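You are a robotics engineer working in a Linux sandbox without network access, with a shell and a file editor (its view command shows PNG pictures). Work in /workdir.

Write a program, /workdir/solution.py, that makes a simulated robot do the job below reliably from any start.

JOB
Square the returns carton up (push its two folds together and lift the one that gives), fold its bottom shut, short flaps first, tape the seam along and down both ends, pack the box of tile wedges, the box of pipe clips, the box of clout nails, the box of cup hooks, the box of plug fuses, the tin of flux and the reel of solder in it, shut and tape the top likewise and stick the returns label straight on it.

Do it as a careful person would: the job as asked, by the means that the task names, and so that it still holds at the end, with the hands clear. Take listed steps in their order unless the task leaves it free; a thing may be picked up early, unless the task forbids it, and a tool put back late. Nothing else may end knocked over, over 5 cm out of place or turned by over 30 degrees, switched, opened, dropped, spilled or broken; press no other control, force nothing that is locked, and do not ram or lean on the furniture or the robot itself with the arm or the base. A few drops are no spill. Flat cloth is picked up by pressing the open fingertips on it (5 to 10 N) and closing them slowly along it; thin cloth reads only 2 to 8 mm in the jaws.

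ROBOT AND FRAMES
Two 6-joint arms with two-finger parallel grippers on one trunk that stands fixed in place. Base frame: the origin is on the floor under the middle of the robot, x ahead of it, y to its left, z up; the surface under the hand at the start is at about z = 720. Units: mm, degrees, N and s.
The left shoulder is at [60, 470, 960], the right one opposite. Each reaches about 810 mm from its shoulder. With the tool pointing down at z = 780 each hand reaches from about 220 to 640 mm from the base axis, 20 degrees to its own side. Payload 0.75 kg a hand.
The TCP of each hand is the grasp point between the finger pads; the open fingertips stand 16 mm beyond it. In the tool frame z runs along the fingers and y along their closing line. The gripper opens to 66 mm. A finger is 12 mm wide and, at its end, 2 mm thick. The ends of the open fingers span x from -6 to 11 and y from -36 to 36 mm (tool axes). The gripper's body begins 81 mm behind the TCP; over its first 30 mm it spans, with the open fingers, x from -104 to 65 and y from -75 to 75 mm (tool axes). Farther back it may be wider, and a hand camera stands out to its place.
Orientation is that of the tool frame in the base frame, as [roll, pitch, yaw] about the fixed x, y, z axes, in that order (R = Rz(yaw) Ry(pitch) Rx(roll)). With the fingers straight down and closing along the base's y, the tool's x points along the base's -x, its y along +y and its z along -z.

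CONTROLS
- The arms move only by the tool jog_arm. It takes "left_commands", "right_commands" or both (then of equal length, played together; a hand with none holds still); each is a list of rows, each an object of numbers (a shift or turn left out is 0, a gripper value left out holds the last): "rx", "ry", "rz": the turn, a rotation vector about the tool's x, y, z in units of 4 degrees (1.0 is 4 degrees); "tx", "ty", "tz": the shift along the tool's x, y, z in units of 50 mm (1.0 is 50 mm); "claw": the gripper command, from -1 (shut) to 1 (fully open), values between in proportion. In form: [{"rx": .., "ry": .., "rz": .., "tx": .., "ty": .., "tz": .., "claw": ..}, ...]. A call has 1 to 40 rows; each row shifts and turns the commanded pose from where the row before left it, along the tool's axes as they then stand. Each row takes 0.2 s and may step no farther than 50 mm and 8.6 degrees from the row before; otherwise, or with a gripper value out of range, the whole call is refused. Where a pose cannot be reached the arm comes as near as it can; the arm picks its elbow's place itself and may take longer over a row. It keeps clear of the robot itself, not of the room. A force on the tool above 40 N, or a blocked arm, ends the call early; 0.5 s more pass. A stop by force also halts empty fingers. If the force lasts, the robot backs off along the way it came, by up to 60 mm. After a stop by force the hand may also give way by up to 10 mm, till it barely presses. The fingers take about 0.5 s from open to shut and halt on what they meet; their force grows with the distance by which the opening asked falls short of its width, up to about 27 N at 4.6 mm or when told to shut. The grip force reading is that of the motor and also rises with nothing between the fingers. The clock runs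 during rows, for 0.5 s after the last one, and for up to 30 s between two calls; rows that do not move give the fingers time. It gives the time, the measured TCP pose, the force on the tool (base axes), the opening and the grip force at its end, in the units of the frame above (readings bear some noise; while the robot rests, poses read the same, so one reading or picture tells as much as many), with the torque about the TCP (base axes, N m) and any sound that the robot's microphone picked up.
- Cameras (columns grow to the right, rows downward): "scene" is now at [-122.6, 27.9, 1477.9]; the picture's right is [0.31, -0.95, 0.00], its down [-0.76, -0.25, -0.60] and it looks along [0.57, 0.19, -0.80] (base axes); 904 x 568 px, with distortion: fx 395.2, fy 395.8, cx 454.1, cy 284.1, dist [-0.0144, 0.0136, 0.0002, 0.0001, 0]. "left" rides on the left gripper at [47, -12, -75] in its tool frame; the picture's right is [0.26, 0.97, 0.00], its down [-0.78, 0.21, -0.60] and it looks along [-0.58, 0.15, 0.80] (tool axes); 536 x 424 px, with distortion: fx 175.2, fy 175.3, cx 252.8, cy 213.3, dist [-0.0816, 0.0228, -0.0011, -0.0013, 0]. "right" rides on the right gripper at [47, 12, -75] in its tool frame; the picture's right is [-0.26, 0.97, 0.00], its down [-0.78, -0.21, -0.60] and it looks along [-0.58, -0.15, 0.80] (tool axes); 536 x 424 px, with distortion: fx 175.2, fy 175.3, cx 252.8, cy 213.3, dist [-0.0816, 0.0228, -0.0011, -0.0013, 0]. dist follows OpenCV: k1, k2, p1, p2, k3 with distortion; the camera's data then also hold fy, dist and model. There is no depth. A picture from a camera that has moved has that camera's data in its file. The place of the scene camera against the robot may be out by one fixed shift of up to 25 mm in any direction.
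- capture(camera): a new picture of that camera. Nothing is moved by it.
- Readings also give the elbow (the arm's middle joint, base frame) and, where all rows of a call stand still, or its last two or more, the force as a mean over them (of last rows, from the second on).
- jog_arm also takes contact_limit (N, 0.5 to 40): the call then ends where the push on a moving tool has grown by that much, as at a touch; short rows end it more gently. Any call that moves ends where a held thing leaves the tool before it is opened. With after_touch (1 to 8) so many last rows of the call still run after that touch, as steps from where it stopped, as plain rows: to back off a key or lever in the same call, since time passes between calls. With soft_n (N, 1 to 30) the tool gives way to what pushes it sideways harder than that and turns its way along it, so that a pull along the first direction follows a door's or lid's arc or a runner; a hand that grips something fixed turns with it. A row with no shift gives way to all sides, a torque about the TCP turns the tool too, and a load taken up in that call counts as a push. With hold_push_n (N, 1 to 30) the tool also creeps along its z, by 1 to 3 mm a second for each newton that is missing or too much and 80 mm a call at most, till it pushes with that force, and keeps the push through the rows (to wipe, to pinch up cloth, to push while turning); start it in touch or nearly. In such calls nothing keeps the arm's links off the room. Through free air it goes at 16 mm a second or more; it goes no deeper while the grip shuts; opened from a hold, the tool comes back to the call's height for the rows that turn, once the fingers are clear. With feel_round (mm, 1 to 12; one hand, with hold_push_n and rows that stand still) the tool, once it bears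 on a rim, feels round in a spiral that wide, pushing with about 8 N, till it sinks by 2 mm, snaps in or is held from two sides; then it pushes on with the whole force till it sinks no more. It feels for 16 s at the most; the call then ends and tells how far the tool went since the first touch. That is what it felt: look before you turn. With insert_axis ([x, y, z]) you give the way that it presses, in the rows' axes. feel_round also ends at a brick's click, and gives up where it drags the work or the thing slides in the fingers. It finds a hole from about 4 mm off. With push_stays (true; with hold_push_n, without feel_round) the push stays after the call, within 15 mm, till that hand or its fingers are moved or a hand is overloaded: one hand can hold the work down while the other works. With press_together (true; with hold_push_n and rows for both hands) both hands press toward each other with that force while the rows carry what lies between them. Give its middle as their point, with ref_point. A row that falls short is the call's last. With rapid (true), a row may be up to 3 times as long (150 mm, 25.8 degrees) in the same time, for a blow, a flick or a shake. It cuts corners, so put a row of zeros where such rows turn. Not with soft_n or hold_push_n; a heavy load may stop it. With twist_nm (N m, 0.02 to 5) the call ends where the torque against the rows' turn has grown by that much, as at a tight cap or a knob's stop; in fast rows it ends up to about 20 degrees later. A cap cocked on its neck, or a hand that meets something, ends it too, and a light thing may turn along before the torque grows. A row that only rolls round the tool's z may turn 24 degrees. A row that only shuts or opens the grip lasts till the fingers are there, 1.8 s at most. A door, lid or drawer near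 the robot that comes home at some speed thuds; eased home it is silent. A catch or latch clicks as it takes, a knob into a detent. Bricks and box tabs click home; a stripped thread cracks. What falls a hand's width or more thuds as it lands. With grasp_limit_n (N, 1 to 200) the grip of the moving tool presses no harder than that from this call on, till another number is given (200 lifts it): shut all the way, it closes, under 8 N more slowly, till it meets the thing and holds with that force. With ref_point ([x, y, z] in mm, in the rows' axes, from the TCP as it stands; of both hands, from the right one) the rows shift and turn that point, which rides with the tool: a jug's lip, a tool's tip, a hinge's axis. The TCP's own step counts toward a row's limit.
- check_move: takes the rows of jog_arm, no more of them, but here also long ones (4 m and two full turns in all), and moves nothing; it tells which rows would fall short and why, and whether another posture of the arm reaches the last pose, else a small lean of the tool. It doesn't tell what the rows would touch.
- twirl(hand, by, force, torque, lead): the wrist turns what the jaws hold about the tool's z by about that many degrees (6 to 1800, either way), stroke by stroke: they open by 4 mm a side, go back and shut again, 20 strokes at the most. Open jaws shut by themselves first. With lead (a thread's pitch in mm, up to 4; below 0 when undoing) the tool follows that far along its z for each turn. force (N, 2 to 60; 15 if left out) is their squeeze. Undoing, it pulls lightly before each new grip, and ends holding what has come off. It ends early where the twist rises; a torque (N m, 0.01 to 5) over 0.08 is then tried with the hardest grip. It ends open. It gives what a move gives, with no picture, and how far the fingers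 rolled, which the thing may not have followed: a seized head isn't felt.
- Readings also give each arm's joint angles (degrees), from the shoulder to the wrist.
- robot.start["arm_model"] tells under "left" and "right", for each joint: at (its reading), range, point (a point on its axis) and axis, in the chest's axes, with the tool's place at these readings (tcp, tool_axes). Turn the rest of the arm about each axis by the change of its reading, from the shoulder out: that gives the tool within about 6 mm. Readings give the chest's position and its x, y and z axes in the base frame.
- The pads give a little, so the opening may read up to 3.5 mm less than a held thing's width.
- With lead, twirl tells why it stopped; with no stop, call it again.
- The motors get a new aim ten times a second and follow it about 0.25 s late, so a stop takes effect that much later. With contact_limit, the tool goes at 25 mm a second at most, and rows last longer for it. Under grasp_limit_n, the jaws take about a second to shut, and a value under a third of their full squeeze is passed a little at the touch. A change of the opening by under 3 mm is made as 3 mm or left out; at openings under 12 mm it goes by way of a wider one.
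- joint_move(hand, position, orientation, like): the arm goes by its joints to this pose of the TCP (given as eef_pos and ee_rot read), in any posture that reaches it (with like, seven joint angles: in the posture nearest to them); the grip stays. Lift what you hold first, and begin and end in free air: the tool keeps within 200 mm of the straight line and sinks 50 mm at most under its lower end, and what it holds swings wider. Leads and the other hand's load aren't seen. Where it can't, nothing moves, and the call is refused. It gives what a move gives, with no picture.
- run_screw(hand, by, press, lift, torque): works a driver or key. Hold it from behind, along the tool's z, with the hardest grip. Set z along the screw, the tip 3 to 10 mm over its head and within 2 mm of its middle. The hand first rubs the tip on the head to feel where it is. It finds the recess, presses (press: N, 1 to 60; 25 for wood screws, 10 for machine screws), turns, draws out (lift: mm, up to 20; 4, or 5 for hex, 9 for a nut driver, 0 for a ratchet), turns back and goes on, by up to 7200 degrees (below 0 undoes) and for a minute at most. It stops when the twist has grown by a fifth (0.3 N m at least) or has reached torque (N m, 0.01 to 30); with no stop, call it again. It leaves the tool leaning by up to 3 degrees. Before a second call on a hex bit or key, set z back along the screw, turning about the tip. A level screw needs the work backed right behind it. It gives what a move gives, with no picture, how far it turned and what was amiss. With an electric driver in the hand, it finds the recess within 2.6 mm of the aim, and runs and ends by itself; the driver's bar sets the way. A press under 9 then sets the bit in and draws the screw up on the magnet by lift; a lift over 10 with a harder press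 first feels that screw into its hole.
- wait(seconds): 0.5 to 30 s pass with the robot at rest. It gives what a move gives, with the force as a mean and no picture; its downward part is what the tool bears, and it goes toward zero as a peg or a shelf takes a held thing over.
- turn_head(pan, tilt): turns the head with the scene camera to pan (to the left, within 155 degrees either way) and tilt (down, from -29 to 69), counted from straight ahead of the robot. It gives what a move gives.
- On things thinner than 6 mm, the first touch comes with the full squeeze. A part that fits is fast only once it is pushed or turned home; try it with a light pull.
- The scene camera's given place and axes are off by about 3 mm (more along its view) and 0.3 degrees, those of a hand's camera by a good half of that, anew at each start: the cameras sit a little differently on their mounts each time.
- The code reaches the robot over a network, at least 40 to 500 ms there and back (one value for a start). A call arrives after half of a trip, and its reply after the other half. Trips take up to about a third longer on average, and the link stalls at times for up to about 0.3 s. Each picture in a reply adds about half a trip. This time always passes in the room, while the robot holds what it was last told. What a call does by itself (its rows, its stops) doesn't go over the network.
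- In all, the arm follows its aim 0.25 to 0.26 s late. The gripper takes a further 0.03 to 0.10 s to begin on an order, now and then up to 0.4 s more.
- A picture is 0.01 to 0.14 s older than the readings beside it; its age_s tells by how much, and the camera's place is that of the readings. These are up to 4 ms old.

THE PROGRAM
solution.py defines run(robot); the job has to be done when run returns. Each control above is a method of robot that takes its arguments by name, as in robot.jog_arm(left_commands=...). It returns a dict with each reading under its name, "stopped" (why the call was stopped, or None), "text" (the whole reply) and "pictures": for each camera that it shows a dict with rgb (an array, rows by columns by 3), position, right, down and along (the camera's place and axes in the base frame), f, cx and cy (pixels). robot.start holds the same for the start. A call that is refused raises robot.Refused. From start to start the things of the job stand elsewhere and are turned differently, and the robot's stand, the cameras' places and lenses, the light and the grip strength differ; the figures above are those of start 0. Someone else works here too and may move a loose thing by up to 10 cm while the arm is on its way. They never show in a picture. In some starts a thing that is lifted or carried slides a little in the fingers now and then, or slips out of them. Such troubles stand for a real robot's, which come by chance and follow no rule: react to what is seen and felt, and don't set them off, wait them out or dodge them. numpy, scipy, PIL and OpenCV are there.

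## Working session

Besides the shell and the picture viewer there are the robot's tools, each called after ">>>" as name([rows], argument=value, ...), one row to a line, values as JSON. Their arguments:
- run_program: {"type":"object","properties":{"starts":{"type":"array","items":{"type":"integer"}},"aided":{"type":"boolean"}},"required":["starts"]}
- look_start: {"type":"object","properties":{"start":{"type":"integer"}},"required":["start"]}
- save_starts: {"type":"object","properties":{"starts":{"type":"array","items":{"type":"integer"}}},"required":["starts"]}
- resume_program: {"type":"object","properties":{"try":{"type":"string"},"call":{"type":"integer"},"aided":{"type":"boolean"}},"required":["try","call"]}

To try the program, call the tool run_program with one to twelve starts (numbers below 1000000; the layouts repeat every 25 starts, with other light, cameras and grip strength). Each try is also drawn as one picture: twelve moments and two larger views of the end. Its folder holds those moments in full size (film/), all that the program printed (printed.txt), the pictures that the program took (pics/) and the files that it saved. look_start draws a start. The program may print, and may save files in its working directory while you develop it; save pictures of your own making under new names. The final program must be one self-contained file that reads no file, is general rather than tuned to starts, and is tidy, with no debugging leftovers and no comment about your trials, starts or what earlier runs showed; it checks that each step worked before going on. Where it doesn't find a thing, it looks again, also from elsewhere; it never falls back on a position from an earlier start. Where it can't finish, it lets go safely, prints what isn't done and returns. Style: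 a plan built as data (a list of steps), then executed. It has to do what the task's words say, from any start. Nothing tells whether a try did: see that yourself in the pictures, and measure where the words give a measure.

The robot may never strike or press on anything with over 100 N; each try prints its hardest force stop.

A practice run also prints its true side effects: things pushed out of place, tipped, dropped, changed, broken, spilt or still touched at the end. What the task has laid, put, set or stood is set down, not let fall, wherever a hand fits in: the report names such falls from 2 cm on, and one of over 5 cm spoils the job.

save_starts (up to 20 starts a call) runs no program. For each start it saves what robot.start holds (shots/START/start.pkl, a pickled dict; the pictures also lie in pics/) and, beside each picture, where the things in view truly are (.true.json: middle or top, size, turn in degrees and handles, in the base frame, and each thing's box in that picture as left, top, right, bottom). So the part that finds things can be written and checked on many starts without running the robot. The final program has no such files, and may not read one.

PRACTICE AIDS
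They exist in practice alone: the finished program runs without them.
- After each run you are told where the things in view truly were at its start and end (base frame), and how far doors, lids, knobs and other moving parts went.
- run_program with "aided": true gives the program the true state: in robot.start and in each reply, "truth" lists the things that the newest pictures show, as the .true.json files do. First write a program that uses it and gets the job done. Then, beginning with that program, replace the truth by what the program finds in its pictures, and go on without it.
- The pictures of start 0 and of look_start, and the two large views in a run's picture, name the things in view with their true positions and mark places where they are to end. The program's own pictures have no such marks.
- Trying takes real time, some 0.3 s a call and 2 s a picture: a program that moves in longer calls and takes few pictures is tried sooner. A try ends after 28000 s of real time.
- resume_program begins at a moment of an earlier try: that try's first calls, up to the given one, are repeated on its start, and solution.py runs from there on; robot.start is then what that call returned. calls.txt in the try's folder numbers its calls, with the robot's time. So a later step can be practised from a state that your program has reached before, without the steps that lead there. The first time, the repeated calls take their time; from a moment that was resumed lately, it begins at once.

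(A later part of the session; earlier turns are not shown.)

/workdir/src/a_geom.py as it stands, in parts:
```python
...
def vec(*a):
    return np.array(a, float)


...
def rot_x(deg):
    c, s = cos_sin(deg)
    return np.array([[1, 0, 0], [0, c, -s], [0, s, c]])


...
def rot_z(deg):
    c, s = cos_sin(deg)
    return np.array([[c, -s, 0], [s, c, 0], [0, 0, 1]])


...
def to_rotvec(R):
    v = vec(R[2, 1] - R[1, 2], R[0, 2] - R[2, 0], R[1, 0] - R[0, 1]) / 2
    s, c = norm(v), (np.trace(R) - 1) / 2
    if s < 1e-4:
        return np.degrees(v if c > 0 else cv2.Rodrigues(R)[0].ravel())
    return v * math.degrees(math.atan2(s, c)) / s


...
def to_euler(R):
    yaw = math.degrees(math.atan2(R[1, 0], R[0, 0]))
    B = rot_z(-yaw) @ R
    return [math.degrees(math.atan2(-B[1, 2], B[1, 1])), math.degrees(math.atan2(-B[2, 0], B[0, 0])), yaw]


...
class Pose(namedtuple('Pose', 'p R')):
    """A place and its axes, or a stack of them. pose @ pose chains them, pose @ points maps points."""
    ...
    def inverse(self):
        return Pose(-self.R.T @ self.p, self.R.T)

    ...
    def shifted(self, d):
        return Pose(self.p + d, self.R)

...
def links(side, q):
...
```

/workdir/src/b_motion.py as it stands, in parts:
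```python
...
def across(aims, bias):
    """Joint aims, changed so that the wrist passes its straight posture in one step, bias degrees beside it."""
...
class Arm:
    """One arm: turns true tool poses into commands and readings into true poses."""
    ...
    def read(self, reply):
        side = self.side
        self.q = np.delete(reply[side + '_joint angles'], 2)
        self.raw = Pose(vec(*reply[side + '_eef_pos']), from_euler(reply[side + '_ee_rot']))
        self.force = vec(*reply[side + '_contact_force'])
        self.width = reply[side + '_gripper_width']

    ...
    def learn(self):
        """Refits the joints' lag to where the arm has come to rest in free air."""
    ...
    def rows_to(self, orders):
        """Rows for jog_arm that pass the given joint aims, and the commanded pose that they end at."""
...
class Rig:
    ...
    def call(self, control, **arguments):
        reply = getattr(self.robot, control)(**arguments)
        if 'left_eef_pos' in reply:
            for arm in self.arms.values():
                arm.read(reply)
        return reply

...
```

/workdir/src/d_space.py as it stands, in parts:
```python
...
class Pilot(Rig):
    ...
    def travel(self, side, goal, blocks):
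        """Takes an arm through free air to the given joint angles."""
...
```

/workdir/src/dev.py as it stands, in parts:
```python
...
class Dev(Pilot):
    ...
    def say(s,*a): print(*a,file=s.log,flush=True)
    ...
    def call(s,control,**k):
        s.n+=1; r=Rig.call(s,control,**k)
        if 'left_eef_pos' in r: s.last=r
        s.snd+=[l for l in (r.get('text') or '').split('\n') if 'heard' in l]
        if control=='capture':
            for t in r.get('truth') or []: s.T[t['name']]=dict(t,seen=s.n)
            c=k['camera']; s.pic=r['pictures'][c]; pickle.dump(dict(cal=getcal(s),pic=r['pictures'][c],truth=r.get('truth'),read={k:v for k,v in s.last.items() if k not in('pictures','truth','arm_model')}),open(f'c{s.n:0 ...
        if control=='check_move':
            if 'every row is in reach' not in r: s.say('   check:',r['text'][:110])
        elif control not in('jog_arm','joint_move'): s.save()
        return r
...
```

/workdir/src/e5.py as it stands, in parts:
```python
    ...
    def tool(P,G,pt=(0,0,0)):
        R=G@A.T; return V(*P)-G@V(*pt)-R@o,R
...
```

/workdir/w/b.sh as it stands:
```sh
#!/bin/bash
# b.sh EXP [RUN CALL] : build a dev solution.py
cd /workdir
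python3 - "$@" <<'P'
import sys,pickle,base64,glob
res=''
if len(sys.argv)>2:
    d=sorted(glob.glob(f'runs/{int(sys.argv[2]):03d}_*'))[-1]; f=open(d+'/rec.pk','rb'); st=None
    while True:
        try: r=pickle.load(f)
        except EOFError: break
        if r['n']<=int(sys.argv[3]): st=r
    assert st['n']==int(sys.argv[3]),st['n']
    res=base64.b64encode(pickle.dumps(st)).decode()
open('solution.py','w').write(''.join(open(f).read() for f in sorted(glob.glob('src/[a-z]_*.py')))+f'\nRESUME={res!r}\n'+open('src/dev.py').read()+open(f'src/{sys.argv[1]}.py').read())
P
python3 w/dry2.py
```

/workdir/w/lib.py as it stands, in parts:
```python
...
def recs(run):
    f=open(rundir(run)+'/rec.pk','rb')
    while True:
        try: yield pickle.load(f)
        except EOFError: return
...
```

View /workdir/w/m.jpg

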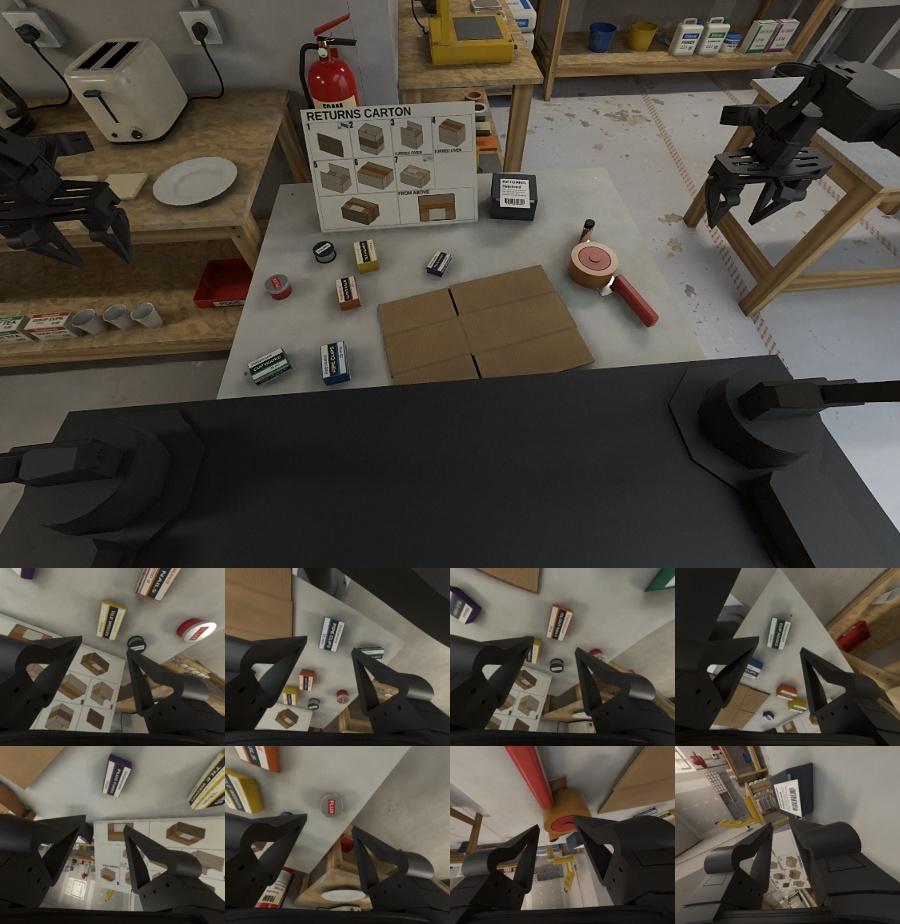

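>>> run_program(starts=[19,16,21,23,3,12,18,30], aided=true)

```text
start 19: the program ran to its end; ended at 215 s after 94 calls; force stops 0; side effects: none; picture: runs/053_start19/film.png
truly, at the start (base frame, mm): box of tile wedges middle [490.0, 272.0, 738.0], turned 170.0 degrees; returns carton inside top [230.0, -54.0, 808.0], turned -73.0 degrees; box of pipe clips middle [220.0, 203.0, 737.0], turned -92.0 degrees; box of clout nails middle [400.0, 255.0, 736.0], turned -85.0 degrees; box of cup hooks middle [316.0, 245.0, 734.0], turned 49.0 degrees; box of plug fuses middle [342.0, 160.0, 731.0], turned 13.0 degrees; tin of flux middle [307.0, 339.0, 737.0], turned 105.0 degrees; reel of solder middle [560.0, 60.0, 734.0], turned -144.0 degrees; returns label middle [583.0, -363.0, 795.0], turned -87.0 degrees; returns carton front top flap middle [363.0, -14.0, 722.0], turned to 0.0 degrees (shut 90.0, open 0.0); returns carton back top flap middle [412.0, -177.0, 732.0], turned to 0.0 degrees (shut 90.0, open 0.0); returns carton back wall middle [322.0, -204.0, 732.0], turned to 178.0 degrees (shut 90.0, open 0.0); returns carton left top flap middle [349.0, 18.0, 729.0], turned to 0.0 degrees (shut 90.0, open 0.0); returns carton left wall middle [263.0, -8.0, 729.0], turned to 2.0 degrees (shut 90.0, open 0.0); returns carton front bottom flap middle [183.0, -69.0, 722.0], turned to 0.0 degrees (shut 90.0, open 0.0); returns carton back bottom flap middle [232.0, -231.0, 732.0], turned to 0.0 degrees (shut 90.0, open 0.0)
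truly, at the end (base frame, mm): returns carton middle [273.0, -42.0, 722.0], turned -73.0 degrees; box of tile wedges middle [490.0, 272.0, 738.0], turned 170.0 degrees; returns carton inside top [230.0, -54.0, 808.0], turned -73.0 degrees; box of pipe clips middle [220.0, 203.0, 737.0], turned -92.0 degrees; box of clout nails middle [400.0, 255.0, 736.0], turned -85.0 degrees; box of cup hooks middle [316.0, 245.0, 734.0], turned 49.0 degrees; box of plug fuses middle [342.0, 160.0, 731.0], turned 13.0 degrees; tin of flux middle [307.0, 339.0, 737.0], turned 105.0 degrees; reel of solder middle [560.0, 60.0, 734.0], turned -144.0 degrees; returns label middle [583.0, -363.0, 795.0], turned -87.0 degrees; red tape gun middle [336.0, -390.0, 749.0], turned 15.0 degrees; returns carton right bottom flap middle [246.0, -264.0, 725.0], turned to -0.0 degrees (shut 90.0, open 0.0); returns carton back bottom flap middle [232.0, -231.0, 732.0], turned to 0.0 degrees (shut 90.0, open 0.0); returns carton back wall middle [322.0, -204.0, 732.0], turned to 178.0 degrees (shut 90.0, open 0.0); returns carton right top flap middle [418.0, -212.0, 725.0], turned to -0.0 degrees (shut 90.0, open 0.0); label feeder middle [609.0, -362.0, 757.0], turned -87.0 degrees
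truly, parts that move: returns carton front top flap turns from 90 (shut) to 0 (open) degrees: 0 at the start, 0 to 0 on the way, 0 at the end; returns carton back top flap turns from 90 (shut) to 0 (open) degrees: 0 at the start, 0 to 0 on the way, 0 at the end; returns carton back wall turns from 90 (shut) to 0 (open) degrees: 178 at the start, 178 to 178 on the way, 178 at the end; returns carton left top flap turns from 90 (shut) to 0 (open) degrees: 0 at the start, 0 to 0 on the way, 0 at the end; returns carton left wall turns from 90 (shut) to 0 (open) degrees: 2 at the start, 2 to 2 on the way, 2 at the end; returns carton front bottom flap turns from 90 (shut) to 0 (open) degrees: 0 at the start, 0 to 0 on the way, 0 at the end; returns carton back bottom flap turns from 90 (shut) to 0 (open) degrees: 0 at the start, 0 to 0 on the way, 0 at the end; returns carton left bottom flap turns from 90 (shut) to 0 (open) degrees: 0 at the start, 0 to 0 on the way, 0 at the end

start 16: the program ran to its end; ended at 196 s after 87 calls; force stops 0; side effects: none; picture: runs/053_start16/film.png
truly, at the start (base frame, mm): box of tile wedges middle [465.0, 189.0, 738.0], turned 95.0 degrees; returns carton inside top [440.0, -3.0, 808.0], turned -103.0 degrees; box of pipe clips middle [465.0, 290.0, 737.0], turned 89.0 degrees; box of clout nails middle [584.0, 360.0, 736.0], turned -86.0 degrees; box of cup hooks middle [390.0, 379.0, 734.0], turned -78.0 degrees; box of plug fuses middle [669.0, 128.0, 731.0], turned 16.0 degrees; tin of flux middle [565.0, 212.0, 737.0], turned 63.0 degrees; reel of solder middle [665.0, 318.0, 734.0], turned 141.0 degrees; returns label middle [688.0, -267.0, 795.0], turned -99.0 degrees; returns carton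 back bottom flap middle [355.0, -158.0, 732.0], turned to 0.0 degrees (shut 90.0, open 0.0); returns carton front bottom flap middle [392.0, 8.0, 722.0], turned to 0.0 degrees (shut 90.0, open 0.0); returns carton left bottom flap middle [403.0, 41.0, 729.0], turned to 0.0 degrees (shut 90.0, open 0.0); returns carton back wall middle [447.0, -179.0, 732.0], turned to 178.0 degrees (shut 90.0, open 0.0); returns carton left wall middle [491.0, 21.0, 729.0], turned to 2.0 degrees (shut 90.0, open 0.0); returns carton back top flap middle [538.0, -199.0, 732.0], turned to 0.0 degrees (shut 90.0, open 0.0); returns carton front top flap middle [575.0, -33.0, 722.0], turned to 0.0 degrees (shut 90.0, open 0.0)
truly, at the end (base frame, mm): returns carton middle [484.0, -13.0, 722.0], turned -103.0 degrees; box of tile wedges middle [465.0, 189.0, 738.0], turned 95.0 degrees; returns carton inside top [440.0, -3.0, 808.0], turned -103.0 degrees; box of pipe clips middle [465.0, 290.0, 737.0], turned 89.0 degrees; box of clout nails middle [584.0, 360.0, 736.0], turned -86.0 degrees; box of cup hooks middle [390.0, 379.0, 734.0], turned -78.0 degrees; box of plug fuses middle [669.0, 128.0, 731.0], turned 16.0 degrees; tin of flux middle [565.0, 212.0, 737.0], turned 63.0 degrees; reel of solder middle [665.0, 318.0, 734.0], turned 141.0 degrees; returns label middle [688.0, -267.0, 795.0], turned -99.0 degrees; returns carton right bottom flap middle [351.0, -193.0, 725.0], turned to -0.0 degrees (shut 90.0, open 0.0); returns carton right wall middle [439.0, -213.0, 725.0], turned to 2.0 degrees (shut 90.0, open 0.0); red tape gun middle [605.0, -434.0, 749.0], turned -5.0 degrees
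truly, parts that move: returns carton back bottom flap turns from 90 (shut) to 0 (open) degrees: 0 at the start, 0 to 0 on the way, 0 at the end; returns carton front bottom flap turns from 90 (shut) to 0 (open) degrees: 0 at the start, 0 to 0 on the way, 0 at the end; returns carton left bottom flap turns from 90 (shut) to 0 (open) degrees: 0 at the start, 0 to 0 on the way, 0 at the end; returns carton back wall turns from 90 (shut) to 0 (open) degrees: 178 at the start, 178 to 178 on the way, 178 at the end; returns carton left wall turns from 90 (shut) to 0 (open) degrees: 2 at the start, 2 to 2 on the way, 2 at the end; returns carton back top flap turns from 90 (shut) to 0 (open) degrees: 0 at the start, 0 to 0 on the way, 0 at the end; returns carton front top flap turns from 90 (shut) to 0 (open) degrees: 0 at the start, 0 to 0 on the way, 0 at the end; returns carton right bottom flap turns from 90 (shut) to 0 (open) degrees: -0 at the start, -0 to -0 on the way, -0 at the end

start 21: the program ran to its end; ended at 217 s after 90 calls; force stops 0; side effects: none; picture: runs/053_start21/film.png
truly, at the start (base frame, mm): returns carton middle [307.0, -8.0, 722.0], turned -81.0 degrees; box of tile wedges middle [490.0, 320.0, 738.0], turned 22.0 degrees; returns carton inside top [263.0, -15.0, 808.0], turned -81.0 degrees; box of pipe clips middle [306.0, 271.0, 737.0], turned -166.0 degrees; box of clout nails middle [350.0, 359.0, 736.0], turned -95.0 degrees; box of cup hooks middle [274.0, 368.0, 734.0], turned -71.0 degrees; box of plug fuses middle [610.0, 153.0, 731.0], turned 16.0 degrees; tin of flux middle [597.0, 299.0, 737.0], turned -162.0 degrees; reel of solder middle [485.0, 209.0, 734.0], turned 25.0 degrees; returns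 label middle [711.0, -259.0, 795.0], turned -77.0 degrees; returns carton left wall middle [301.0, 27.0, 729.0], turned to 2.0 degrees (shut 90.0, open 0.0); returns carton front top flap middle [400.0, 7.0, 722.0], turned to 0.0 degrees (shut 90.0, open 0.0); returns carton left top flap middle [390.0, 41.0, 729.0], turned to 0.0 degrees (shut 90.0, open 0.0); returns carton back wall middle [334.0, -175.0, 732.0], turned to 178.0 degrees (shut 90.0, open 0.0); returns carton back top flap middle [427.0, -160.0, 732.0], turned to 0.0 degrees (shut 90.0, open 0.0); returns carton left bottom flap middle [212.0, 12.0, 729.0], turned to 0.0 degrees (shut 90.0, open 0.0)
truly, at the end (base frame, mm): box of tile wedges middle [490.0, 320.0, 738.0], turned 22.0 degrees; returns carton inside top [263.0, -15.0, 808.0], turned -81.0 degrees; box of pipe clips middle [306.0, 271.0, 737.0], turned -166.0 degrees; box of clout nails middle [350.0, 359.0, 736.0], turned -95.0 degrees; box of cup hooks middle [274.0, 368.0, 734.0], turned -71.0 degrees; box of plug fuses middle [610.0, 153.0, 731.0], turned 16.0 degrees; tin of flux middle [597.0, 299.0, 737.0], turned -162.0 degrees; reel of solder middle [485.0, 209.0, 734.0], turned 25.0 degrees; returns label middle [711.0, -259.0, 795.0], turned -77.0 degrees; red tape gun middle [468.0, -348.0, 749.0], turned -12.0 degrees; returns carton right bottom flap middle [251.0, -225.0, 725.0], turned to -0.0 degrees (shut 90.0, open 0.0); returns carton right wall middle [340.0, -210.0, 725.0], turned to 2.0 degrees (shut 90.0, open 0.0); returns carton back bottom flap middle [242.0, -191.0, 732.0], turned to 0.0 degrees (shut 90.0, open 0.0); returns carton back wall middle [334.0, -175.0, 732.0], turned to 178.0 degrees (shut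 90.0, open 0.0)
truly, parts that move: returns carton left wall turns from 90 (shut) to 0 (open) degrees: 2 at the start, 2 to 2 on the way, 2 at the end; returns carton front top flap turns from 90 (shut) to 0 (open) degrees: 0 at the start, 0 to 0 on the way, 0 at the end; returns carton left top flap turns from 90 (shut) to 0 (open) degrees: 0 at the start, 0 to 0 on the way, 0 at the end; returns carton back wall turns from 90 (shut) to 0 (open) degrees: 178 at the start, 178 to 178 on the way, 178 at the end; returns carton back top flap turns from 90 (shut) to 0 (open) degrees: 0 at the start, 0 to 0 on the way, 0 at the end; returns carton left bottom flap turns from 90 (shut) to 0 (open) degrees: 0 at the start, 0 to 0 on the way, 0 at the end; returns carton back bottom flap turns from 90 (shut) to 0 (open) degrees: 0 at the start, 0 to 0 on the way, 0 at the end; returns carton front bottom flap turns from 90 (shut) to 0 (open) degrees: 0 at the start, 0 to 0 on the way, 0 at the end

start 23: the program ran to its end; ended at 205 s after 94 calls; force stops 0; side effects: none; picture: runs/053_start23/film.png
truly, at the start (base frame, mm): returns carton middle [397.0, -17.0, 722.0], turned -95.0 degrees; box of tile wedges middle [331.0, 373.0, 738.0], turned 72.0 degrees; returns carton inside top [353.0, -13.0, 808.0], turned -95.0 degrees; box of pipe clips middle [265.0, 270.0, 737.0], turned -27.0 degrees; box of clout nails middle [363.0, 238.0, 736.0], turned 118.0 degrees; box of cup hooks middle [581.0, 244.0, 734.0], turned -53.0 degrees; box of plug fuses middle [478.0, 238.0, 731.0], turned -150.0 degrees; tin of flux middle [522.0, 341.0, 737.0], turned 135.0 degrees; reel of solder middle [615.0, 60.0, 734.0], turned 101.0 degrees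; returns label middle [638.0, -261.0, 795.0], turned -89.0 degrees; returns carton left bottom flap middle [310.0, 26.0, 729.0], turned to 0.0 degrees (shut 90.0, open 0.0); returns carton front bottom flap middle [304.0, -9.0, 722.0], turned to 0.0 degrees (shut 90.0, open 0.0); returns carton back bottom flap middle [289.0, -178.0, 732.0], turned to 0.0 degrees (shut 90.0, open 0.0); returns carton left wall middle [400.0, 18.0, 729.0], turned to 2.0 degrees (shut 90.0, open 0.0); returns carton back wall middle [382.0, -186.0, 732.0], turned to 178.0 degrees (shut 90.0, open 0.0); returns carton left top flap middle [490.0, 10.0, 729.0], turned to 0.0 degrees (shut 90.0, open 0.0)
truly, at the end (base frame, mm): box of tile wedges middle [331.0, 373.0, 738.0], turned 72.0 degrees; returns carton inside top [353.0, -13.0, 808.0], turned -95.0 degrees; box of pipe clips middle [265.0, 270.0, 737.0], turned -27.0 degrees; box of clout nails middle [363.0, 238.0, 736.0], turned 118.0 degrees; box of cup hooks middle [581.0, 244.0, 734.0], turned -53.0 degrees; box of plug fuses middle [478.0, 238.0, 731.0], turned -150.0 degrees; tin of flux middle [522.0, 341.0, 737.0], turned 135.0 degrees; reel of solder middle [615.0, 60.0, 734.0], turned 101.0 degrees; returns label middle [638.0, -261.0, 795.0], turned -89.0 degrees; red tape gun middle [426.0, -376.0, 749.0], turned 2.0 degrees; returns carton right wall middle [379.0, -222.0, 725.0], turned to 2.0 degrees (shut 90.0, open 0.0); returns carton right bottom flap middle [290.0, -214.0, 725.0], turned to -0.0 degrees (shut 90.0, open 0.0); returns carton back wall middle [382.0, -186.0, 732.0], turned to 178.0 degrees (shut 90.0, open 0.0); returns carton back bottom flap middle [289.0, -178.0, 732.0], turned to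 0.0 degrees (shut 90.0, open 0.0)
truly, parts that move: returns carton left bottom flap turns from 90 (shut) to 0 (open) degrees: 0 at the start, 0 to 0 on the way, 0 at the end; returns carton front bottom flap turns from 90 (shut) to 0 (open) degrees: 0 at the start, 0 to 0 on the way, 0 at the end; returns carton back bottom flap turns from 90 (shut) to 0 (open) degrees: 0 at the start, 0 to 0 on the way, 0 at the end; returns carton left wall turns from 90 (shut) to 0 (open) degrees: 2 at the start, 2 to 2 on the way, 2 at the end; returns carton back wall turns from 90 (shut) to 0 (open) degrees: 178 at the start, 178 to 178 on the way, 178 at the end; returns carton left top flap turns from 90 (shut) to 0 (open) degrees: 0 at the start, 0 to 0 on the way, 0 at the end; returns carton back top flap turns from 90 (shut) to 0 (open) degrees: 0 at the start, 0 to 0 on the way, 0 at the end; returns carton front top flap turns from 90 (shut) to 0 (open) degrees: 0 at the start, 0 to 0 on the way, 0 at the end

start 3: the program ran to its end; ended at 194 s after 92 calls; force stops 0; side effects: none; picture: runs/053_start3/film.png
truly, at the start (base frame, mm): returns carton middle [363.0, -121.0, 722.0], turned -68.0 degrees; box of tile wedges middle [449.0, 102.0, 738.0], turned -177.0 degrees; returns carton inside top [321.0, -137.0, 808.0], turned -68.0 degrees; box of pipe clips middle [293.0, 108.0, 737.0], turned -24.0 degrees; box of clout nails middle [421.0, 309.0, 736.0], turned 18.0 degrees; box of cup hooks middle [321.0, 268.0, 734.0], turned -118.0 degrees; box of plug fuses middle [561.0, 236.0, 731.0], turned -153.0 degrees; tin of flux middle [541.0, -3.0, 737.0], turned -17.0 degrees; reel of solder middle [554.0, 100.0, 734.0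], turned -3.0 degrees; returns label middle [716.0, -377.0, 795.0], turned -93.0 degrees; returns carton left wall middle [350.0, -88.0, 729.0], turned to 2.0 degrees (shut 90.0, open 0.0); returns carton left bottom flap middle [266.0, -122.0, 729.0], turned to 0.0 degrees (shut 90.0, open 0.0); returns carton front bottom flap middle [276.0, -156.0, 722.0], turned to 0.0 degrees (shut 90.0, open 0.0); returns carton left top flap middle [433.0, -54.0, 729.0], turned to 0.0 degrees (shut 90.0, open 0.0); returns carton front top flap middle [450.0, -85.0, 722.0], turned to 0.0 degrees (shut 90.0, open 0.0); returns carton back wall middle [426.0, -278.0, 732.0], turned to 178.0 degrees (shut 90.0, open 0.0)
truly, at the end (base frame, mm): returns carton middle [363.0, -121.0, 722.0], turned -68.0 degrees; box of tile wedges middle [449.0, 102.0, 738.0], turned -177.0 degrees; returns carton inside top [321.0, -137.0, 808.0], turned -68.0 degrees; box of pipe clips middle [293.0, 108.0, 737.0], turned -24.0 degrees; box of clout nails middle [421.0, 309.0, 736.0], turned 18.0 degrees; box of cup hooks middle [321.0, 268.0, 734.0], turned -118.0 degrees; box of plug fuses middle [561.0, 236.0, 731.0], turned -153.0 degrees; tin of flux middle [541.0, -3.0, 737.0], turned -17.0 degrees; reel of solder middle [554.0, 100.0, 734.0], turned -3.0 degrees; returns label middle [716.0, -377.0, 795.0], turned -93.0 degrees; red tape gun middle [464.0, -481.0, 749.0], turned 18.0 degrees; returns carton back bottom flap middle [339.0, -313.0, 732.0], turned to 0.0 degrees (shut 90.0, open 0.0); returns carton back wall middle [426.0, -278.0, 732.0], turned to 178.0 degrees (shut 90.0, open 0.0); returns carton back top flap middle [513.0, -243.0, 732.0], turned to 0.0 degrees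 (shut 90.0, open 0.0)
truly, parts that move: returns carton left wall turns from 90 (shut) to 0 (open) degrees: 2 at the start, 2 to 2 on the way, 2 at the end; returns carton left bottom flap turns from 90 (shut) to 0 (open) degrees: 0 at the start, 0 to 0 on the way, 0 at the end; returns carton front bottom flap turns from 90 (shut) to 0 (open) degrees: 0 at the start, 0 to 0 on the way, 0 at the end; returns carton left top flap turns from 90 (shut) to 0 (open) degrees: 0 at the start, 0 to 0 on the way, 0 at the end; returns carton front top flap turns from 90 (shut) to 0 (open) degrees: 0 at the start, 0 to 0 on the way, 0 at the end; returns carton back wall turns from 90 (shut) to 0 (open) degrees: 178 at the start, 178 to 178 on the way, 178 at the end; returns carton back bottom flap turns from 90 (shut) to 0 (open) degrees: 0 at the start, 0 to 0 on the way, 0 at the end; returns carton back top flap turns from 90 (shut) to 0 (open) degrees: 0 at the start, 0 to 0 on the way, 0 at the end

start 12: the program ran to its end; ended at 223 s after 91 calls; force stops 0; side effects: none; picture: runs/053_start12/film.png
truly, at the start (base frame, mm): returns carton middle [422.0, 46.0, 722.0], turned -93.0 degrees; box of tile wedges middle [459.0, 268.0, 738.0], turned -73.0 degrees; returns carton inside top [377.0, 49.0, 808.0], turned -93.0 degrees; box of pipe clips middle [554.0, 226.0, 737.0], turned -12.0 degrees; box of clout nails middle [416.0, 372.0, 736.0], turned -121.0 degrees; box of cup hooks middle [324.0, 243.0, 734.0], turned 69.0 degrees; box of plug fuses middle [665.0, 193.0, 731.0], turned 44.0 degrees; tin of flux middle [569.0, 326.0, 737.0], turned -125.0 degrees; reel of solder middle [660.0, 293.0, 734.0], turned 88.0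 degrees; returns label middle [693.0, -279.0, 795.0], turned -55.0 degrees; returns carton back bottom flap middle [318.0, -118.0, 732.0], turned to 0.0 degrees (shut 90.0, open 0.0); returns carton back wall middle [412.0, -124.0, 732.0], turned to 178.0 degrees (shut 90.0, open 0.0); returns carton front bottom flap middle [328.0, 52.0, 722.0], turned to 0.0 degrees (shut 90.0, open 0.0); returns carton left bottom flap middle [334.0, 86.0, 729.0], turned to 0.0 degrees (shut 90.0, open 0.0); returns carton left wall middle [424.0, 81.0, 729.0], turned to 2.0 degrees (shut 90.0, open 0.0); returns carton back top flap middle [505.0, -129.0, 732.0], turned to 0.0 degrees (shut 90.0, open 0.0)
truly, at the end (base frame, mm): box of tile wedges middle [459.0, 268.0, 738.0], turned -73.0 degrees; returns carton inside top [377.0, 49.0, 808.0], turned -93.0 degrees; box of pipe clips middle [554.0, 226.0, 737.0], turned -12.0 degrees; box of clout nails middle [416.0, 372.0, 736.0], turned -121.0 degrees; box of cup hooks middle [324.0, 243.0, 734.0], turned 69.0 degrees; box of plug fuses middle [665.0, 193.0, 731.0], turned 44.0 degrees; tin of flux middle [569.0, 326.0, 737.0], turned -125.0 degrees; reel of solder middle [660.0, 293.0, 734.0], turned 88.0 degrees; returns label middle [693.0, -279.0, 795.0], turned -55.0 degrees; red tape gun middle [445.0, -342.0, 749.0], turned -7.0 degrees
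truly, parts that move: returns carton back bottom flap turns from 90 (shut) to 0 (open) degrees: 0 at the start, 0 to 0 on the way, 0 at the end; returns carton back wall turns from 90 (shut) to 0 (open) degrees: 178 at the start, 178 to 178 on the way, 178 at the end; returns carton front bottom flap turns from 90 (shut) to 0 (open) degrees: 0 at the start, 0 to 0 on the way, 0 at the end; returns carton left bottom flap turns from 90 (shut) to 0 (open) degrees: 0 at the start, 0 to 0 on the way, 0 at the end; returns carton left wall turns from 90 (shut) to 0 (open) degrees: 2 at the start, 2 to 2 on the way, 2 at the end; returns carton back top flap turns from 90 (shut) to 0 (open) degrees: 0 at the start, 0 to 0 on the way, 0 at the end; returns carton left top flap turns from 90 (shut) to 0 (open) degrees: 0 at the start, 0 to 0 on the way, 0 at the end; returns carton front top flap turns from 90 (shut) to 0 (open) degrees: 0 at the start, 0 to 0 on the way, 0 at the end

start 18: the program ran to its end; ended at 201 s after 92 calls; force stops 0; side effects: none; picture: runs/053_start18/film.png
truly, at the start (base frame, mm): box of tile wedges middle [655.0, 295.0, 738.0], turned -176.0 degrees; returns carton inside top [433.0, 38.0, 808.0], turned -101.0 degrees; box of pipe clips middle [316.0, 328.0, 737.0], turned 131.0 degrees; box of clout nails middle [403.0, 447.0, 736.0], turned 36.0 degrees; box of cup hooks middle [502.0, 398.0, 734.0], turned -58.0 degrees; box of plug fuses middle [588.0, 413.0, 731.0], turned -121.0 degrees; tin of flux middle [677.0, 173.0, 737.0], turned 131.0 degrees; reel of solder middle [512.0, 298.0, 734.0], turned 117.0 degrees; returns label middle [665.0, -245.0, 795.0], turned -90.0 degrees; returns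 carton front bottom flap middle [385.0, 47.0, 722.0], turned to 0.0 degrees (shut 90.0, open 0.0); returns carton left bottom flap middle [395.0, 81.0, 729.0], turned to 0.0 degrees (shut 90.0, open 0.0); returns carton back bottom flap middle [354.0, -120.0, 732.0], turned to 0.0 degrees (shut 90.0, open 0.0); returns carton left wall middle [484.0, 64.0, 729.0], turned to 2.0 degrees (shut 90.0, open 0.0); returns carton back wall middle [446.0, -137.0, 732.0], turned to 178.0 degrees (shut 90.0, open 0.0); returns carton left top flap middle [572.0, 48.0, 729.0], turned to 0.0 degrees (shut 90.0, open 0.0); returns carton front top flap middle [569.0, 13.0, 722.0], turned to 0.0 degrees (shut 90.0, open 0.0)
truly, at the end (base frame, mm): returns carton middle [477.0, 30.0, 722.0], turned -101.0 degrees; box of tile wedges middle [655.0, 295.0, 738.0], turned -176.0 degrees; returns carton inside top [433.0, 38.0, 808.0], turned -101.0 degrees; box of pipe clips middle [316.0, 328.0, 737.0], turned 131.0 degrees; box of clout nails middle [403.0, 447.0, 736.0], turned 36.0 degrees; box of cup hooks middle [502.0, 398.0, 734.0], turned -58.0 degrees; box of plug fuses middle [588.0, 413.0, 731.0], turned -121.0 degrees; tin of flux middle [677.0, 173.0, 737.0], turned 131.0 degrees; reel of solder middle [512.0, 298.0, 734.0], turned 117.0 degrees; returns label middle [665.0, -245.0, 795.0], turned -90.0 degrees; returns carton back top flap middle [538.0, -154.0, 732.0], turned to 0.0 degrees (shut 90.0, open 0.0); red tape gun middle [474.0, -373.0, 749.0], turned 5.0 degrees; label feeder middle [691.0, -245.0, 757.0], turned -90.0 degrees; returns carton back wall middle [446.0, -137.0, 732.0], turned to 178.0 degrees (shut 90.0, open 0.0); returns carton back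 bottom flap middle [354.0, -120.0, 732.0], turned to 0.0 degrees (shut 90.0, open 0.0); returns carton front top flap middle [569.0, 13.0, 722.0], turned to 0.0 degrees (shut 90.0, open 0.0)
truly, parts that move: returns carton front bottom flap turns from 90 (shut) to 0 (open) degrees: 0 at the start, 0 to 0 on the way, 0 at the end; returns carton left bottom flap turns from 90 (shut) to 0 (open) degrees: 0 at the start, 0 to 0 on the way, 0 at the end; returns carton back bottom flap turns from 90 (shut) to 0 (open) degrees: 0 at the start, 0 to 0 on the way, 0 at the end; returns carton left wall turns from 90 (shut) to 0 (open) degrees: 2 at the start, 2 to 2 on the way, 2 at the end; returns carton back wall turns from 90 (shut) to 0 (open) degrees: 178 at the start, 178 to 178 on the way, 178 at the end; returns carton left top flap turns from 90 (shut) to 0 (open) degrees: 0 at the start, 0 to 0 on the way, 0 at the end; returns carton front top flap turns from 90 (shut) to 0 (open) degrees: 0 at the start, 0 to 0 on the way, 0 at the end; returns carton back top flap turns from 90 (shut) to 0 (open) degrees: 0 at the start, 0 to 0 on the way, 0 at the end

start 30: the program ran to its end; ended at 224 s after 90 calls; force stops 0; side effects: none; picture: runs/053_start30/film.png
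truly, at the start (base frame, mm): returns carton middle [400.0, -37.0, 722.0], turned -97.0 degrees; box of tile wedges middle [615.0, 43.0, 738.0], turned -129.0 degrees; returns carton inside top [356.0, -32.0, 808.0], turned -97.0 degrees; box of pipe clips middle [320.0, 167.0, 737.0], turned -139.0 degrees; box of clout nails middle [586.0, 309.0, 736.0], turned 122.0 degrees; box of cup hooks middle [317.0, 308.0, 734.0], turned -72.0 degrees; box of plug fuses middle [472.0, 145.0, 731.0], turned 38.0 degrees; tin of flux middle [469.0, 293.0, 737.0], turned 11.0 degrees; reel of solder middle [569.0, 188.0, 734.0], turned 49.0 degrees; returns label middle [695.0, -368.0, 795.0], turned -98.0 degrees; returns carton back bottom flap middle [286.0, -194.0, 732.0], turned to 0.0 degrees (shut 90.0, open 0.0); returns carton back wall middle [379.0, -206.0, 732.0], turned to 178.0 degrees (shut 90.0, open 0.0); returns carton front bottom flap middle [307.0, -26.0, 722.0], turned to 0.0 degrees (shut 90.0, open 0.0); returns carton left bottom flap middle [315.0, 9.0, 729.0], turned to 0.0 degrees (shut 90.0, open 0.0); returns carton left wall middle [404.0, -3.0, 729.0], turned to 2.0 degrees (shut 90.0, open 0.0); returns carton back top flap middle [472.0, -218.0, 732.0], turned to 0.0 degrees (shut 90.0, open 0.0)
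truly, at the end (base frame, mm): box of tile wedges middle [615.0, 43.0, 738.0], turned -129.0 degrees; returns carton inside top [356.0, -32.0, 808.0], turned -97.0 degrees; box of pipe clips middle [320.0, 167.0, 737.0], turned -139.0 degrees; box of clout nails middle [586.0, 309.0, 736.0], turned 122.0 degrees; box of cup hooks middle [317.0, 308.0, 734.0], turned -72.0 degrees; box of plug fuses middle [472.0, 145.0, 731.0], turned 38.0 degrees; tin of flux middle [469.0, 293.0, 737.0], turned 11.0 degrees; reel of solder middle [569.0, 188.0, 734.0], turned 49.0 degrees; returns label middle [695.0, -368.0, 795.0], turned -98.0 degrees; red tape gun middle [465.0, -489.0, 749.0], turned 8.0 degrees; returns carton right wall middle [375.0, -241.0, 725.0], turned to 2.0 degrees (shut 90.0, open 0.0); returns carton right bottom flap middle [285.0, -230.0, 725.0], turned to -0.0 degrees (shut 90.0, open 0.0); returns carton back wall middle [379.0, -206.0, 732.0], turned to 178.0 degrees (shut 90.0, open 0.0); returns carton back bottom flap middle [286.0, -194.0, 732.0], turned to 0.0 degrees (shut 90.0, open 0.0); returns carton back top flap middle [472.0, -218.0, 732.0], turned to 0.0 degrees (shut 90.0, open 0.0)
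truly, parts that move: returns carton back bottom flap turns from 90 (shut) to 0 (open) degrees: 0 at the start, 0 to 0 on the way, 0 at the end; returns carton back wall turns from 90 (shut) to 0 (open) degrees: 178 at the start, 178 to 178 on the way, 178 at the end; returns carton front bottom flap turns from 90 (shut) to 0 (open) degrees: 0 at the start, 0 to 0 on the way, 0 at the end; returns carton left bottom flap turns from 90 (shut) to 0 (open) degrees: 0 at the start, 0 to 0 on the way, 0 at the end; returns carton left wall turns from 90 (shut) to 0 (open) degrees: 2 at the start, 2 to 2 on the way, 2 at the end; returns carton back top flap turns from 90 (shut) to 0 (open) degrees: 0 at the start, 0 to 0 on the way, 0 at the end; returns carton left top flap turns from 90 (shut) to 0 (open) degrees: 0 at the start, 0 to 0 on the way, 0 at the end; returns carton front top flap turns from 90 (shut) to 0 (open) degrees: 0 at the start, 0 to 0 on the way, 0 at the end
```

```bash
cd /workdir; for d in runs/053_*; do echo $d; grep -E 'TROUBLE|check|Error|MOVED|cannot|no room|no free|^cal|^lag' $d/log.txt | cut -c1-330; done
```

```text
runs/053_start12
   check: left hand would fall short: row 7 (row 7: joint 4 at its end (1 is at the shoulder); short by 8.0 mm and 4.0 d
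   check: left hand would fall short: row 7 (row 7: joint 4 at its end (1 is at the shoulder); short by 8.0 mm and 4.0 d
cal 14820 293 30 [-0.3 -0.1 -0.1  1.   1.   0.2] [-0.6  0.3 -0.9] [ 1.1 -1.9  1.4 -0.1  0.1  0.1] [-0.4 -0.   0.1  1.2  1.2 -2. ] [ 0.6 -0.3  1. ] [-0.5  0.9 -1.  -0.1  0.   0. ] [  0.7  -8.4 -12.6] [0.2 0.2 0.3 0.  0.3 0.1]
lag [[0.09, -0.02, -0.1, -0.23], [0.18, 0.11, 0.3, 0.21], [0.07, 0.08, 0.0, 0.0]] [[0.03, 0.05, 0.04, -0.2], [0.25, 0.12, 0.24, 0.25], [0.07, 0.1, 0.0, 0.0]]
box of plug fuses the left hand cannot reach [663. 191. 835.]
runs/053_start16
cal 13930 297 31 [-1.3 -0.5  0.6  3.4 -0.4 -0.7] [0.7 1.5 5.7] [ 0.3  0.9  1.7 -0.   0.1  0.1] [ 1.3 -0.7 -0.1 -2.6 -1.4  2. ] [-0.7 -1.5 -5.6] [ 1.   0.5 -1.6 -0.1  0.1  0.1] [-2.9 -4.4 -9.2] [ 0.1  0.2  0.2  0.4 -0.3  0. ]
lag [[0.09, -0.04, 0.14, -0.1], [0.21, 0.06, 0.28, 0.16], [0.07, 0.06, 0.0, 0.0]] [[0.05, 0.03, -0.22, -0.11], [0.21, 0.09, 0.23, 0.26], [0.06, 0.07, 0.0, 0.0]]
box of plug fuses the left hand cannot reach [666. 127. 835.]
runs/053_start18
cal 13122 275 28 [ 0.7 -0.3  0.3 -3.6  1.1 -0.9] [ 1.3 -2.   0.9] [-0.7 -1.1 -0.1 -0.2  0.   0. ] [ 1.6 -0.1 -0.3 -3.5 -0.8  1.2] [-1.3  2.1 -0.7] [-0.1 -1.1 -2.3 -0.   0.2  0.1] [  1.9  -9.8 -11.6] [ 0.3  0.1  0.3  0.1 -0.2 -0.5]
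lag [[0.09, -0.02, 0.23, -0.12], [0.19, 0.08, 0.23, 0.26], [0.07, 0.07, 0.0, 0.0]] [[0.02, 0.06, -0.34, -0.47], [0.23, 0.1, 0.22, 0.26], [0.07, 0.08, 0.0, 0.0]]
   TROUBLE right hand out of reach, approached as far as the arm can
runs/053_start19
cal 12076 271 26 [ 0.3 -0.5 -0.  -0.9 -0.5 -0.6] [ 0.1 -1.3  0. ] [-0.4 -1.   0.1 -0.2  0.   0. ] [ 0.4 -0.3 -0.2 -2.   0.2 -0.3] [-0.2  1.4  0.1] [ 2.2  1.   3.2 -0.2 -0.  -0.1] [ 5.1 -7.3 -9.5] [ 0.2  0.   0.3  0.5 -0.1  0. ]
lag [[0.05, -0.0, -0.25, -0.31], [0.16, 0.06, 0.26, 0.19], [0.04, 0.06, 0.0, 0.0]] [[0.04, -0.01, 0.36, -0.27], [0.23, 0.1, 0.28, 0.26], [0.08, 0.08, 0.0, 0.0]]
   check: right hand would fall short: row 6, 7, 8, 9, 10, 11, 12, 13, 14, 15, 16 (row 6: the arm can't take that pose f
   check: right hand would fall short: row 6, 7, 8, 9, 10, 11, 12, 13, 14, 15, 16, 17 (row 6: the arm can't take that po
runs/053_start21
cal 12410 283 31 [-0.2 -0.5  0.3  3.3 -2.3  1.9] [-1.8  1.7  0.6] [-1.1 -0.   1.7 -0.2 -0.  -0. ] [-0.6  0.2 -0.9 -0.7  4.3  5.5] [ 1.8 -1.7 -0.5] [-0.2 -0.1 -0.2 -0.2  0.1  0.1] [ -1.8   1.3 -11.1] [-0.   0.2  0.2  0.1  0.5  0.6]
lag [[0.04, 0.03, 0.14, 0.06], [0.17, 0.08, 0.24, 0.24], [0.06, 0.08, 0.0, 0.0]] [[0.02, 0.09, -0.37, -0.02], [0.2, 0.09, 0.15, 0.23], [0.05, 0.07, 0.0, 0.0]]
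runs/053_start23
cal 14817 287 31 [ 1.1 -0.3 -0.1 -1.  -2.  -2.5] [-1.2  1.1 -0.6] [ 2.4 -1.1  1.  -0.2  0.2  0.1] [-1.7 -0.4  0.2  3.4  2.3 -0.9] [ 1.2 -1.   0.8] [ 2.3 -1.3 -0.3 -0.   0.2  0.1] [  1.6  -2.8 -17.2] [0.1 0.3 0.4 0.  0.5 0.1]
lag [[0.07, -0.02, 0.01, -0.0], [0.21, 0.11, 0.25, 0.17], [0.07, 0.08, 0.0, 0.0]] [[0.05, 0.06, -0.14, -0.06], [0.26, 0.12, 0.24, 0.18], [0.07, 0.09, 0.0, 0.0]]
   check: right hand would fall short: row 12 (row 12: the arm can't take that pose from this posture; short by 14.0 mm 
   check: right hand would fall short: row 12 (row 12: the arm can't take that pose from this posture; short by 10.0 mm 
runs/053_start3
cal 13808 296 32 [-0.  -0.6  0.4  1.1 -0.7  0.6] [-0.5  1.3 -1.4] [ 0.7 -1.  -4.7 -0.1  0.1  0.1] [-1.  -0.1 -0.   2.3  0.8 -0.5] [ 0.4 -1.3  1.4] [-1.4  0.8 -2.2 -0.2  0.1  0.1] [ 3.   3.6 -7.8] [-0.1  0.1  0.2  0.2  0.2  0. ]
lag [[0.08, -0.03, 0.04, -0.19], [0.21, 0.08, 0.16, 0.23], [0.07, 0.06, 0.0, 0.0]] [[0.08, -0.03, -0.01, 0.06], [0.22, 0.07, 0.24, 0.22], [0.08, 0.06, 0.0, 0.0]]
runs/053_start30
cal 15233 296 29 [ 0.5 -0.2  0.3 -2.  -0.6  1.5] [-0.  -0.5  1.4] [ 0.8 -1.2  1.8 -0.2  0.1  0.1] [ 0.8  0.  -0.3 -1.4 -0.   0.7] [-0.   0.6 -1.2] [-0.4  2.6  0.5 -0.3  0.1  0.1] [  1.7  -8.2 -10.9] [ 0.2  0.1  0.3 -0.1  0.2 -0.1]
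lag [[0.05, -0.03, -0.08, -0.06], [0.2, 0.1, 0.23, 0.22], [0.07, 0.08, 0.0, 0.0]] [[0.06, 0.02, -0.27, -0.28], [0.19, 0.05, 0.16, 0.27], [0.06, 0.05, 0.0, 0.0]]
box of tile wedges the left hand cannot reach [617.  45. 842.]
```

```bash
cd /workdir
grep -B4 -A4 TROUBLE runs/053_start18/log.txt | cut -c1-200; cat > w/t1.py <<'E'
exec(open('/workdir/w/lib.py').read())
prev=None
for r in recs('runs/053_start18'):
    k=[k for k in r['last'] if 'out of reach' in k]
    a=r['arms']['right']
    if k: print(r['n'],prev['q'],a['q'],r['last'][k[0]]); break
    prev=a
import re
for d in sorted(glob.glob('runs/053_*')):
    E=np.array([[int(x) for x in m] for m in re.findall(r' e (-?\d+),(-?\d+),(-?\d+)',open(d+'/log.txt').read().split('lag')[1])]); print(d,np.abs(E).mean(0),np.abs(E).max(0))
E
python3 w/t1.py
```

```text
   [86r]
87  R 551,-244,863 e 0,1,0 r1 F -2,-2,1 w50
88 grip R 551,-244,863 e 0,1,0 r1 F -2,-2,2 w24
   [89r]
   TROUBLE right hand out of reach, approached as far as the arm can
91  R 543,-233,928 e 0,0,0 r0 F 1,2,-1 w24
turn, **{side: [Knot(q) for q in route(side, arm.aim, goal, room)]})
    ~~~~~~~~~~~^^^^^^^^^^^^^^^^^^^^^^^^^^^^^^^^^^^^^^^^^^^^^^^^^^^^^^^^^^^^^^^^^^^^^^^^^^^
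  File "solution.py", line 359, in follow
91 [  33.6   29.5  112.2   65.6  -34.1 -129.4] [ 24.6  16.3 111.8  44.   -0.4 -90.3] row 7 (row 7: the arm can't take that pose from this posture; short by 5.0 mm and 2.0 degrees)
runs/053_start12 [1.27 1.53 2.47] [3 4 4]
runs/053_start16 [0.73 1.93 1.13] [2 4 3]
runs/053_start18 [1.24 1.94 0.71] [3 5 2]
runs/053_start19 [1.12 1.41 1.41] [3 4 5]
runs/053_start21 [1.76 2.29 2.65] [5 4 7]
runs/053_start23 [1.29 0.82 1.06] [3 3 3]
runs/053_start3 [1.24 2.29 1.18] [4 6 2]
runs/053_start30 [1.5  2.44 1.06] [4 7 4]
```

```bash
cd /workdir; cat > src/e35.py <<'E'
def row(d): return dict(zip(('tx','ty','tz','rx','ry','rz'),[*(d.p/50).tolist(),*(to_rotvec(d.R)/4).tolist()]))
def sync(b,side,q):
    a=b.arms[side]; P=links(side,q).tool; t=b.last['t']
    r=b.call('joint_move',hand=side,position=P.p.tolist(),orientation=to_euler(P.R),like=np.insert(q,2,0).tolist())
    a.sent,a.order,a.aim=P,q,q; b.say('sync',round(r['t']-t,1),np.round(a.q-q,1),r['stopped'],r['text'][-150:].replace('\n','|'))
def experiment(b):
    a=b.left; q0=vec(40,2,126,118,-8,5); b.travel('left',q0,[]); sync(b,'left',q0); lag=links('left',q0).tool.inverse()@a.raw
    q=q0.copy(); q[4]=-3; P1=links('left',q).tool; q[4]=4; P2=links('left',q).tool@Pose(vec(0,0,0),rot_z(5)@rot_x(1.5)@rot_z(-5)); P2=P2.shifted(vec(0,0,15))
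    r=b.call('jog_arm',left_commands=[row(a.sent.inverse()@P1),row(P1.inverse()@P2)]); b.say([(k,v) for k,v in r.items() if 'out of' in k],a.q,a.raw.p,P1.p,P2.p)
    r=b.call('jog_arm',left_commands=[{'tx':0}]); b.say([(k,v) for k,v in r.items() if 'out of' in k],a.q,a.raw.p)
    for i in range(3): r=b.call('jog_arm',left_commands=[{'tz':-.2},{'tz':.2}]); b.say([(k,v) for k,v in r.items() if 'out of' in k],a.q,a.raw.p)
    sync(b,'left',q0); q=q0.copy(); q[4]=8; sync(b,'left',q); sync(b,'left',q0)
    rng=np.random.default_rng(0); bad=0
    for i in range(60):
        q=vec(30,5,110,0,0,0)+rng.uniform(-1,1,6)*(15,12,15,140,0,120); s=rng.choice([-1,1]); q[4]=-s*7
        if i%6==0: qb=q.copy(); sync(b,'left',q)
        q=qb.copy(); q[4]=np.sign(a.order[4]); q[3]+=i%6*3
        os=[q*(1,1,1,1,k,1) for k in(7,2,-2,-7)]; rows,a.sent=a.rows_to(os); a.order=os[-1]
        r=b.call('jog_arm',left_commands=rows); f=[v for k,v in r.items() if 'out of' in k]
        if f or np.abs(a.q-a.order).max()>5: b.say(i,f,a.q,a.order); bad+=1; sync(b,'left',qb)
    b.say('bad',bad)
E
w/b.sh e35 | tail -1
```

```text
dry ok
```

>>> run_program(starts=[18])

```text
start 18: the program ran to its end; ended at 140 s after 81 calls; force stops 0; side effects: none; picture: runs/054_start18/film.png
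truly, at the start (base frame, mm): box of tile wedges middle [655.0, 295.0, 738.0], turned -176.0 degrees; returns carton inside top [433.0, 38.0, 808.0], turned -101.0 degrees; box of pipe clips middle [316.0, 328.0, 737.0], turned 131.0 degrees; box of clout nails middle [403.0, 447.0, 736.0], turned 36.0 degrees; box of cup hooks middle [502.0, 398.0, 734.0], turned -58.0 degrees; box of plug fuses middle [588.0, 413.0, 731.0], turned -121.0 degrees; tin of flux middle [677.0, 173.0, 737.0], turned 131.0 degrees; reel of solder middle [512.0, 298.0, 734.0], turned 117.0 degrees; returns label middle [665.0, -245.0, 795.0], turned -90.0 degrees; returns carton front bottom flap middle [385.0, 47.0, 722.0], turned to 0.0 degrees (shut 90.0, open 0.0); returns carton left bottom flap middle [395.0, 81.0, 729.0], turned to 0.0 degrees (shut 90.0, open 0.0); returns carton back bottom flap middle [354.0, -120.0, 732.0], turned to 0.0 degrees (shut 90.0, open 0.0); returns carton left wall middle [484.0, 64.0, 729.0], turned to 2.0 degrees (shut 90.0, open 0.0); returns carton back wall middle [446.0, -137.0, 732.0], turned to 178.0 degrees (shut 90.0, open 0.0); returns carton left top flap middle [572.0, 48.0, 729.0], turned to 0.0 degrees (shut 90.0, open 0.0); returns carton front top flap middle [569.0, 13.0, 722.0], turned to 0.0 degrees (shut 90.0, open 0.0)
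truly, at the end (base frame, mm): box of tile wedges middle [655.0, 295.0, 738.0], turned -176.0 degrees; returns carton inside top [433.0, 38.0, 808.0], turned -101.0 degrees; box of pipe clips middle [316.0, 328.0, 737.0], turned 131.0 degrees; box of clout nails middle [403.0, 447.0, 736.0], turned 36.0 degrees; box of cup hooks middle [502.0, 398.0, 734.0], turned -58.0 degrees; box of plug fuses middle [588.0, 413.0, 731.0], turned -121.0 degrees; tin of flux middle [677.0, 173.0, 737.0], turned 131.0 degrees; reel of solder middle [512.0, 298.0, 734.0], turned 117.0 degrees; returns label middle [665.0, -245.0, 795.0], turned -90.0 degrees; returns carton front bottom flap middle [385.0, 47.0, 722.0], turned to 0.0 degrees (shut 90.0, open 0.0); returns carton left bottom flap middle [395.0, 81.0, 729.0], turned to 0.0 degrees (shut 90.0, open 0.0); returns carton back bottom flap middle [354.0, -120.0, 732.0], turned to 0.0 degrees (shut 90.0, open 0.0); returns carton left wall middle [484.0, 64.0, 729.0], turned to 2.0 degrees (shut 90.0, open 0.0); returns carton back wall middle [446.0, -137.0, 732.0], turned to 178.0 degrees (shut 90.0, open 0.0); returns carton left top flap middle [572.0, 48.0, 729.0], turned to 0.0 degrees (shut 90.0, open 0.0); returns carton front top flap middle [569.0, 13.0, 722.0], turned to 0.0 degrees (shut 90.0, open 0.0)
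truly, parts that move: returns carton front bottom flap turns from 90 (shut) to 0 (open) degrees: 0 at the start, 0 to 0 on the way, 0 at the end; returns carton left bottom flap turns from 90 (shut) to 0 (open) degrees: 0 at the start, 0 to 0 on the way, 0 at the end; returns carton back bottom flap turns from 90 (shut) to 0 (open) degrees: 0 at the start, 0 to 0 on the way, 0 at the end; returns carton left wall turns from 90 (shut) to 0 (open) degrees: 2 at the start, 2 to 2 on the way, 2 at the end; returns carton back wall turns from 90 (shut) to 0 (open) degrees: 178 at the start, 178 to 178 on the way, 178 at the end; returns carton left top flap turns from 90 (shut) to 0 (open) degrees: 0 at the start, 0 to 0 on the way, 0 at the end; returns carton front top flap turns from 90 (shut) to 0 (open) degrees: 0 at the start, 0 to 0 on the way, 0 at the end
```

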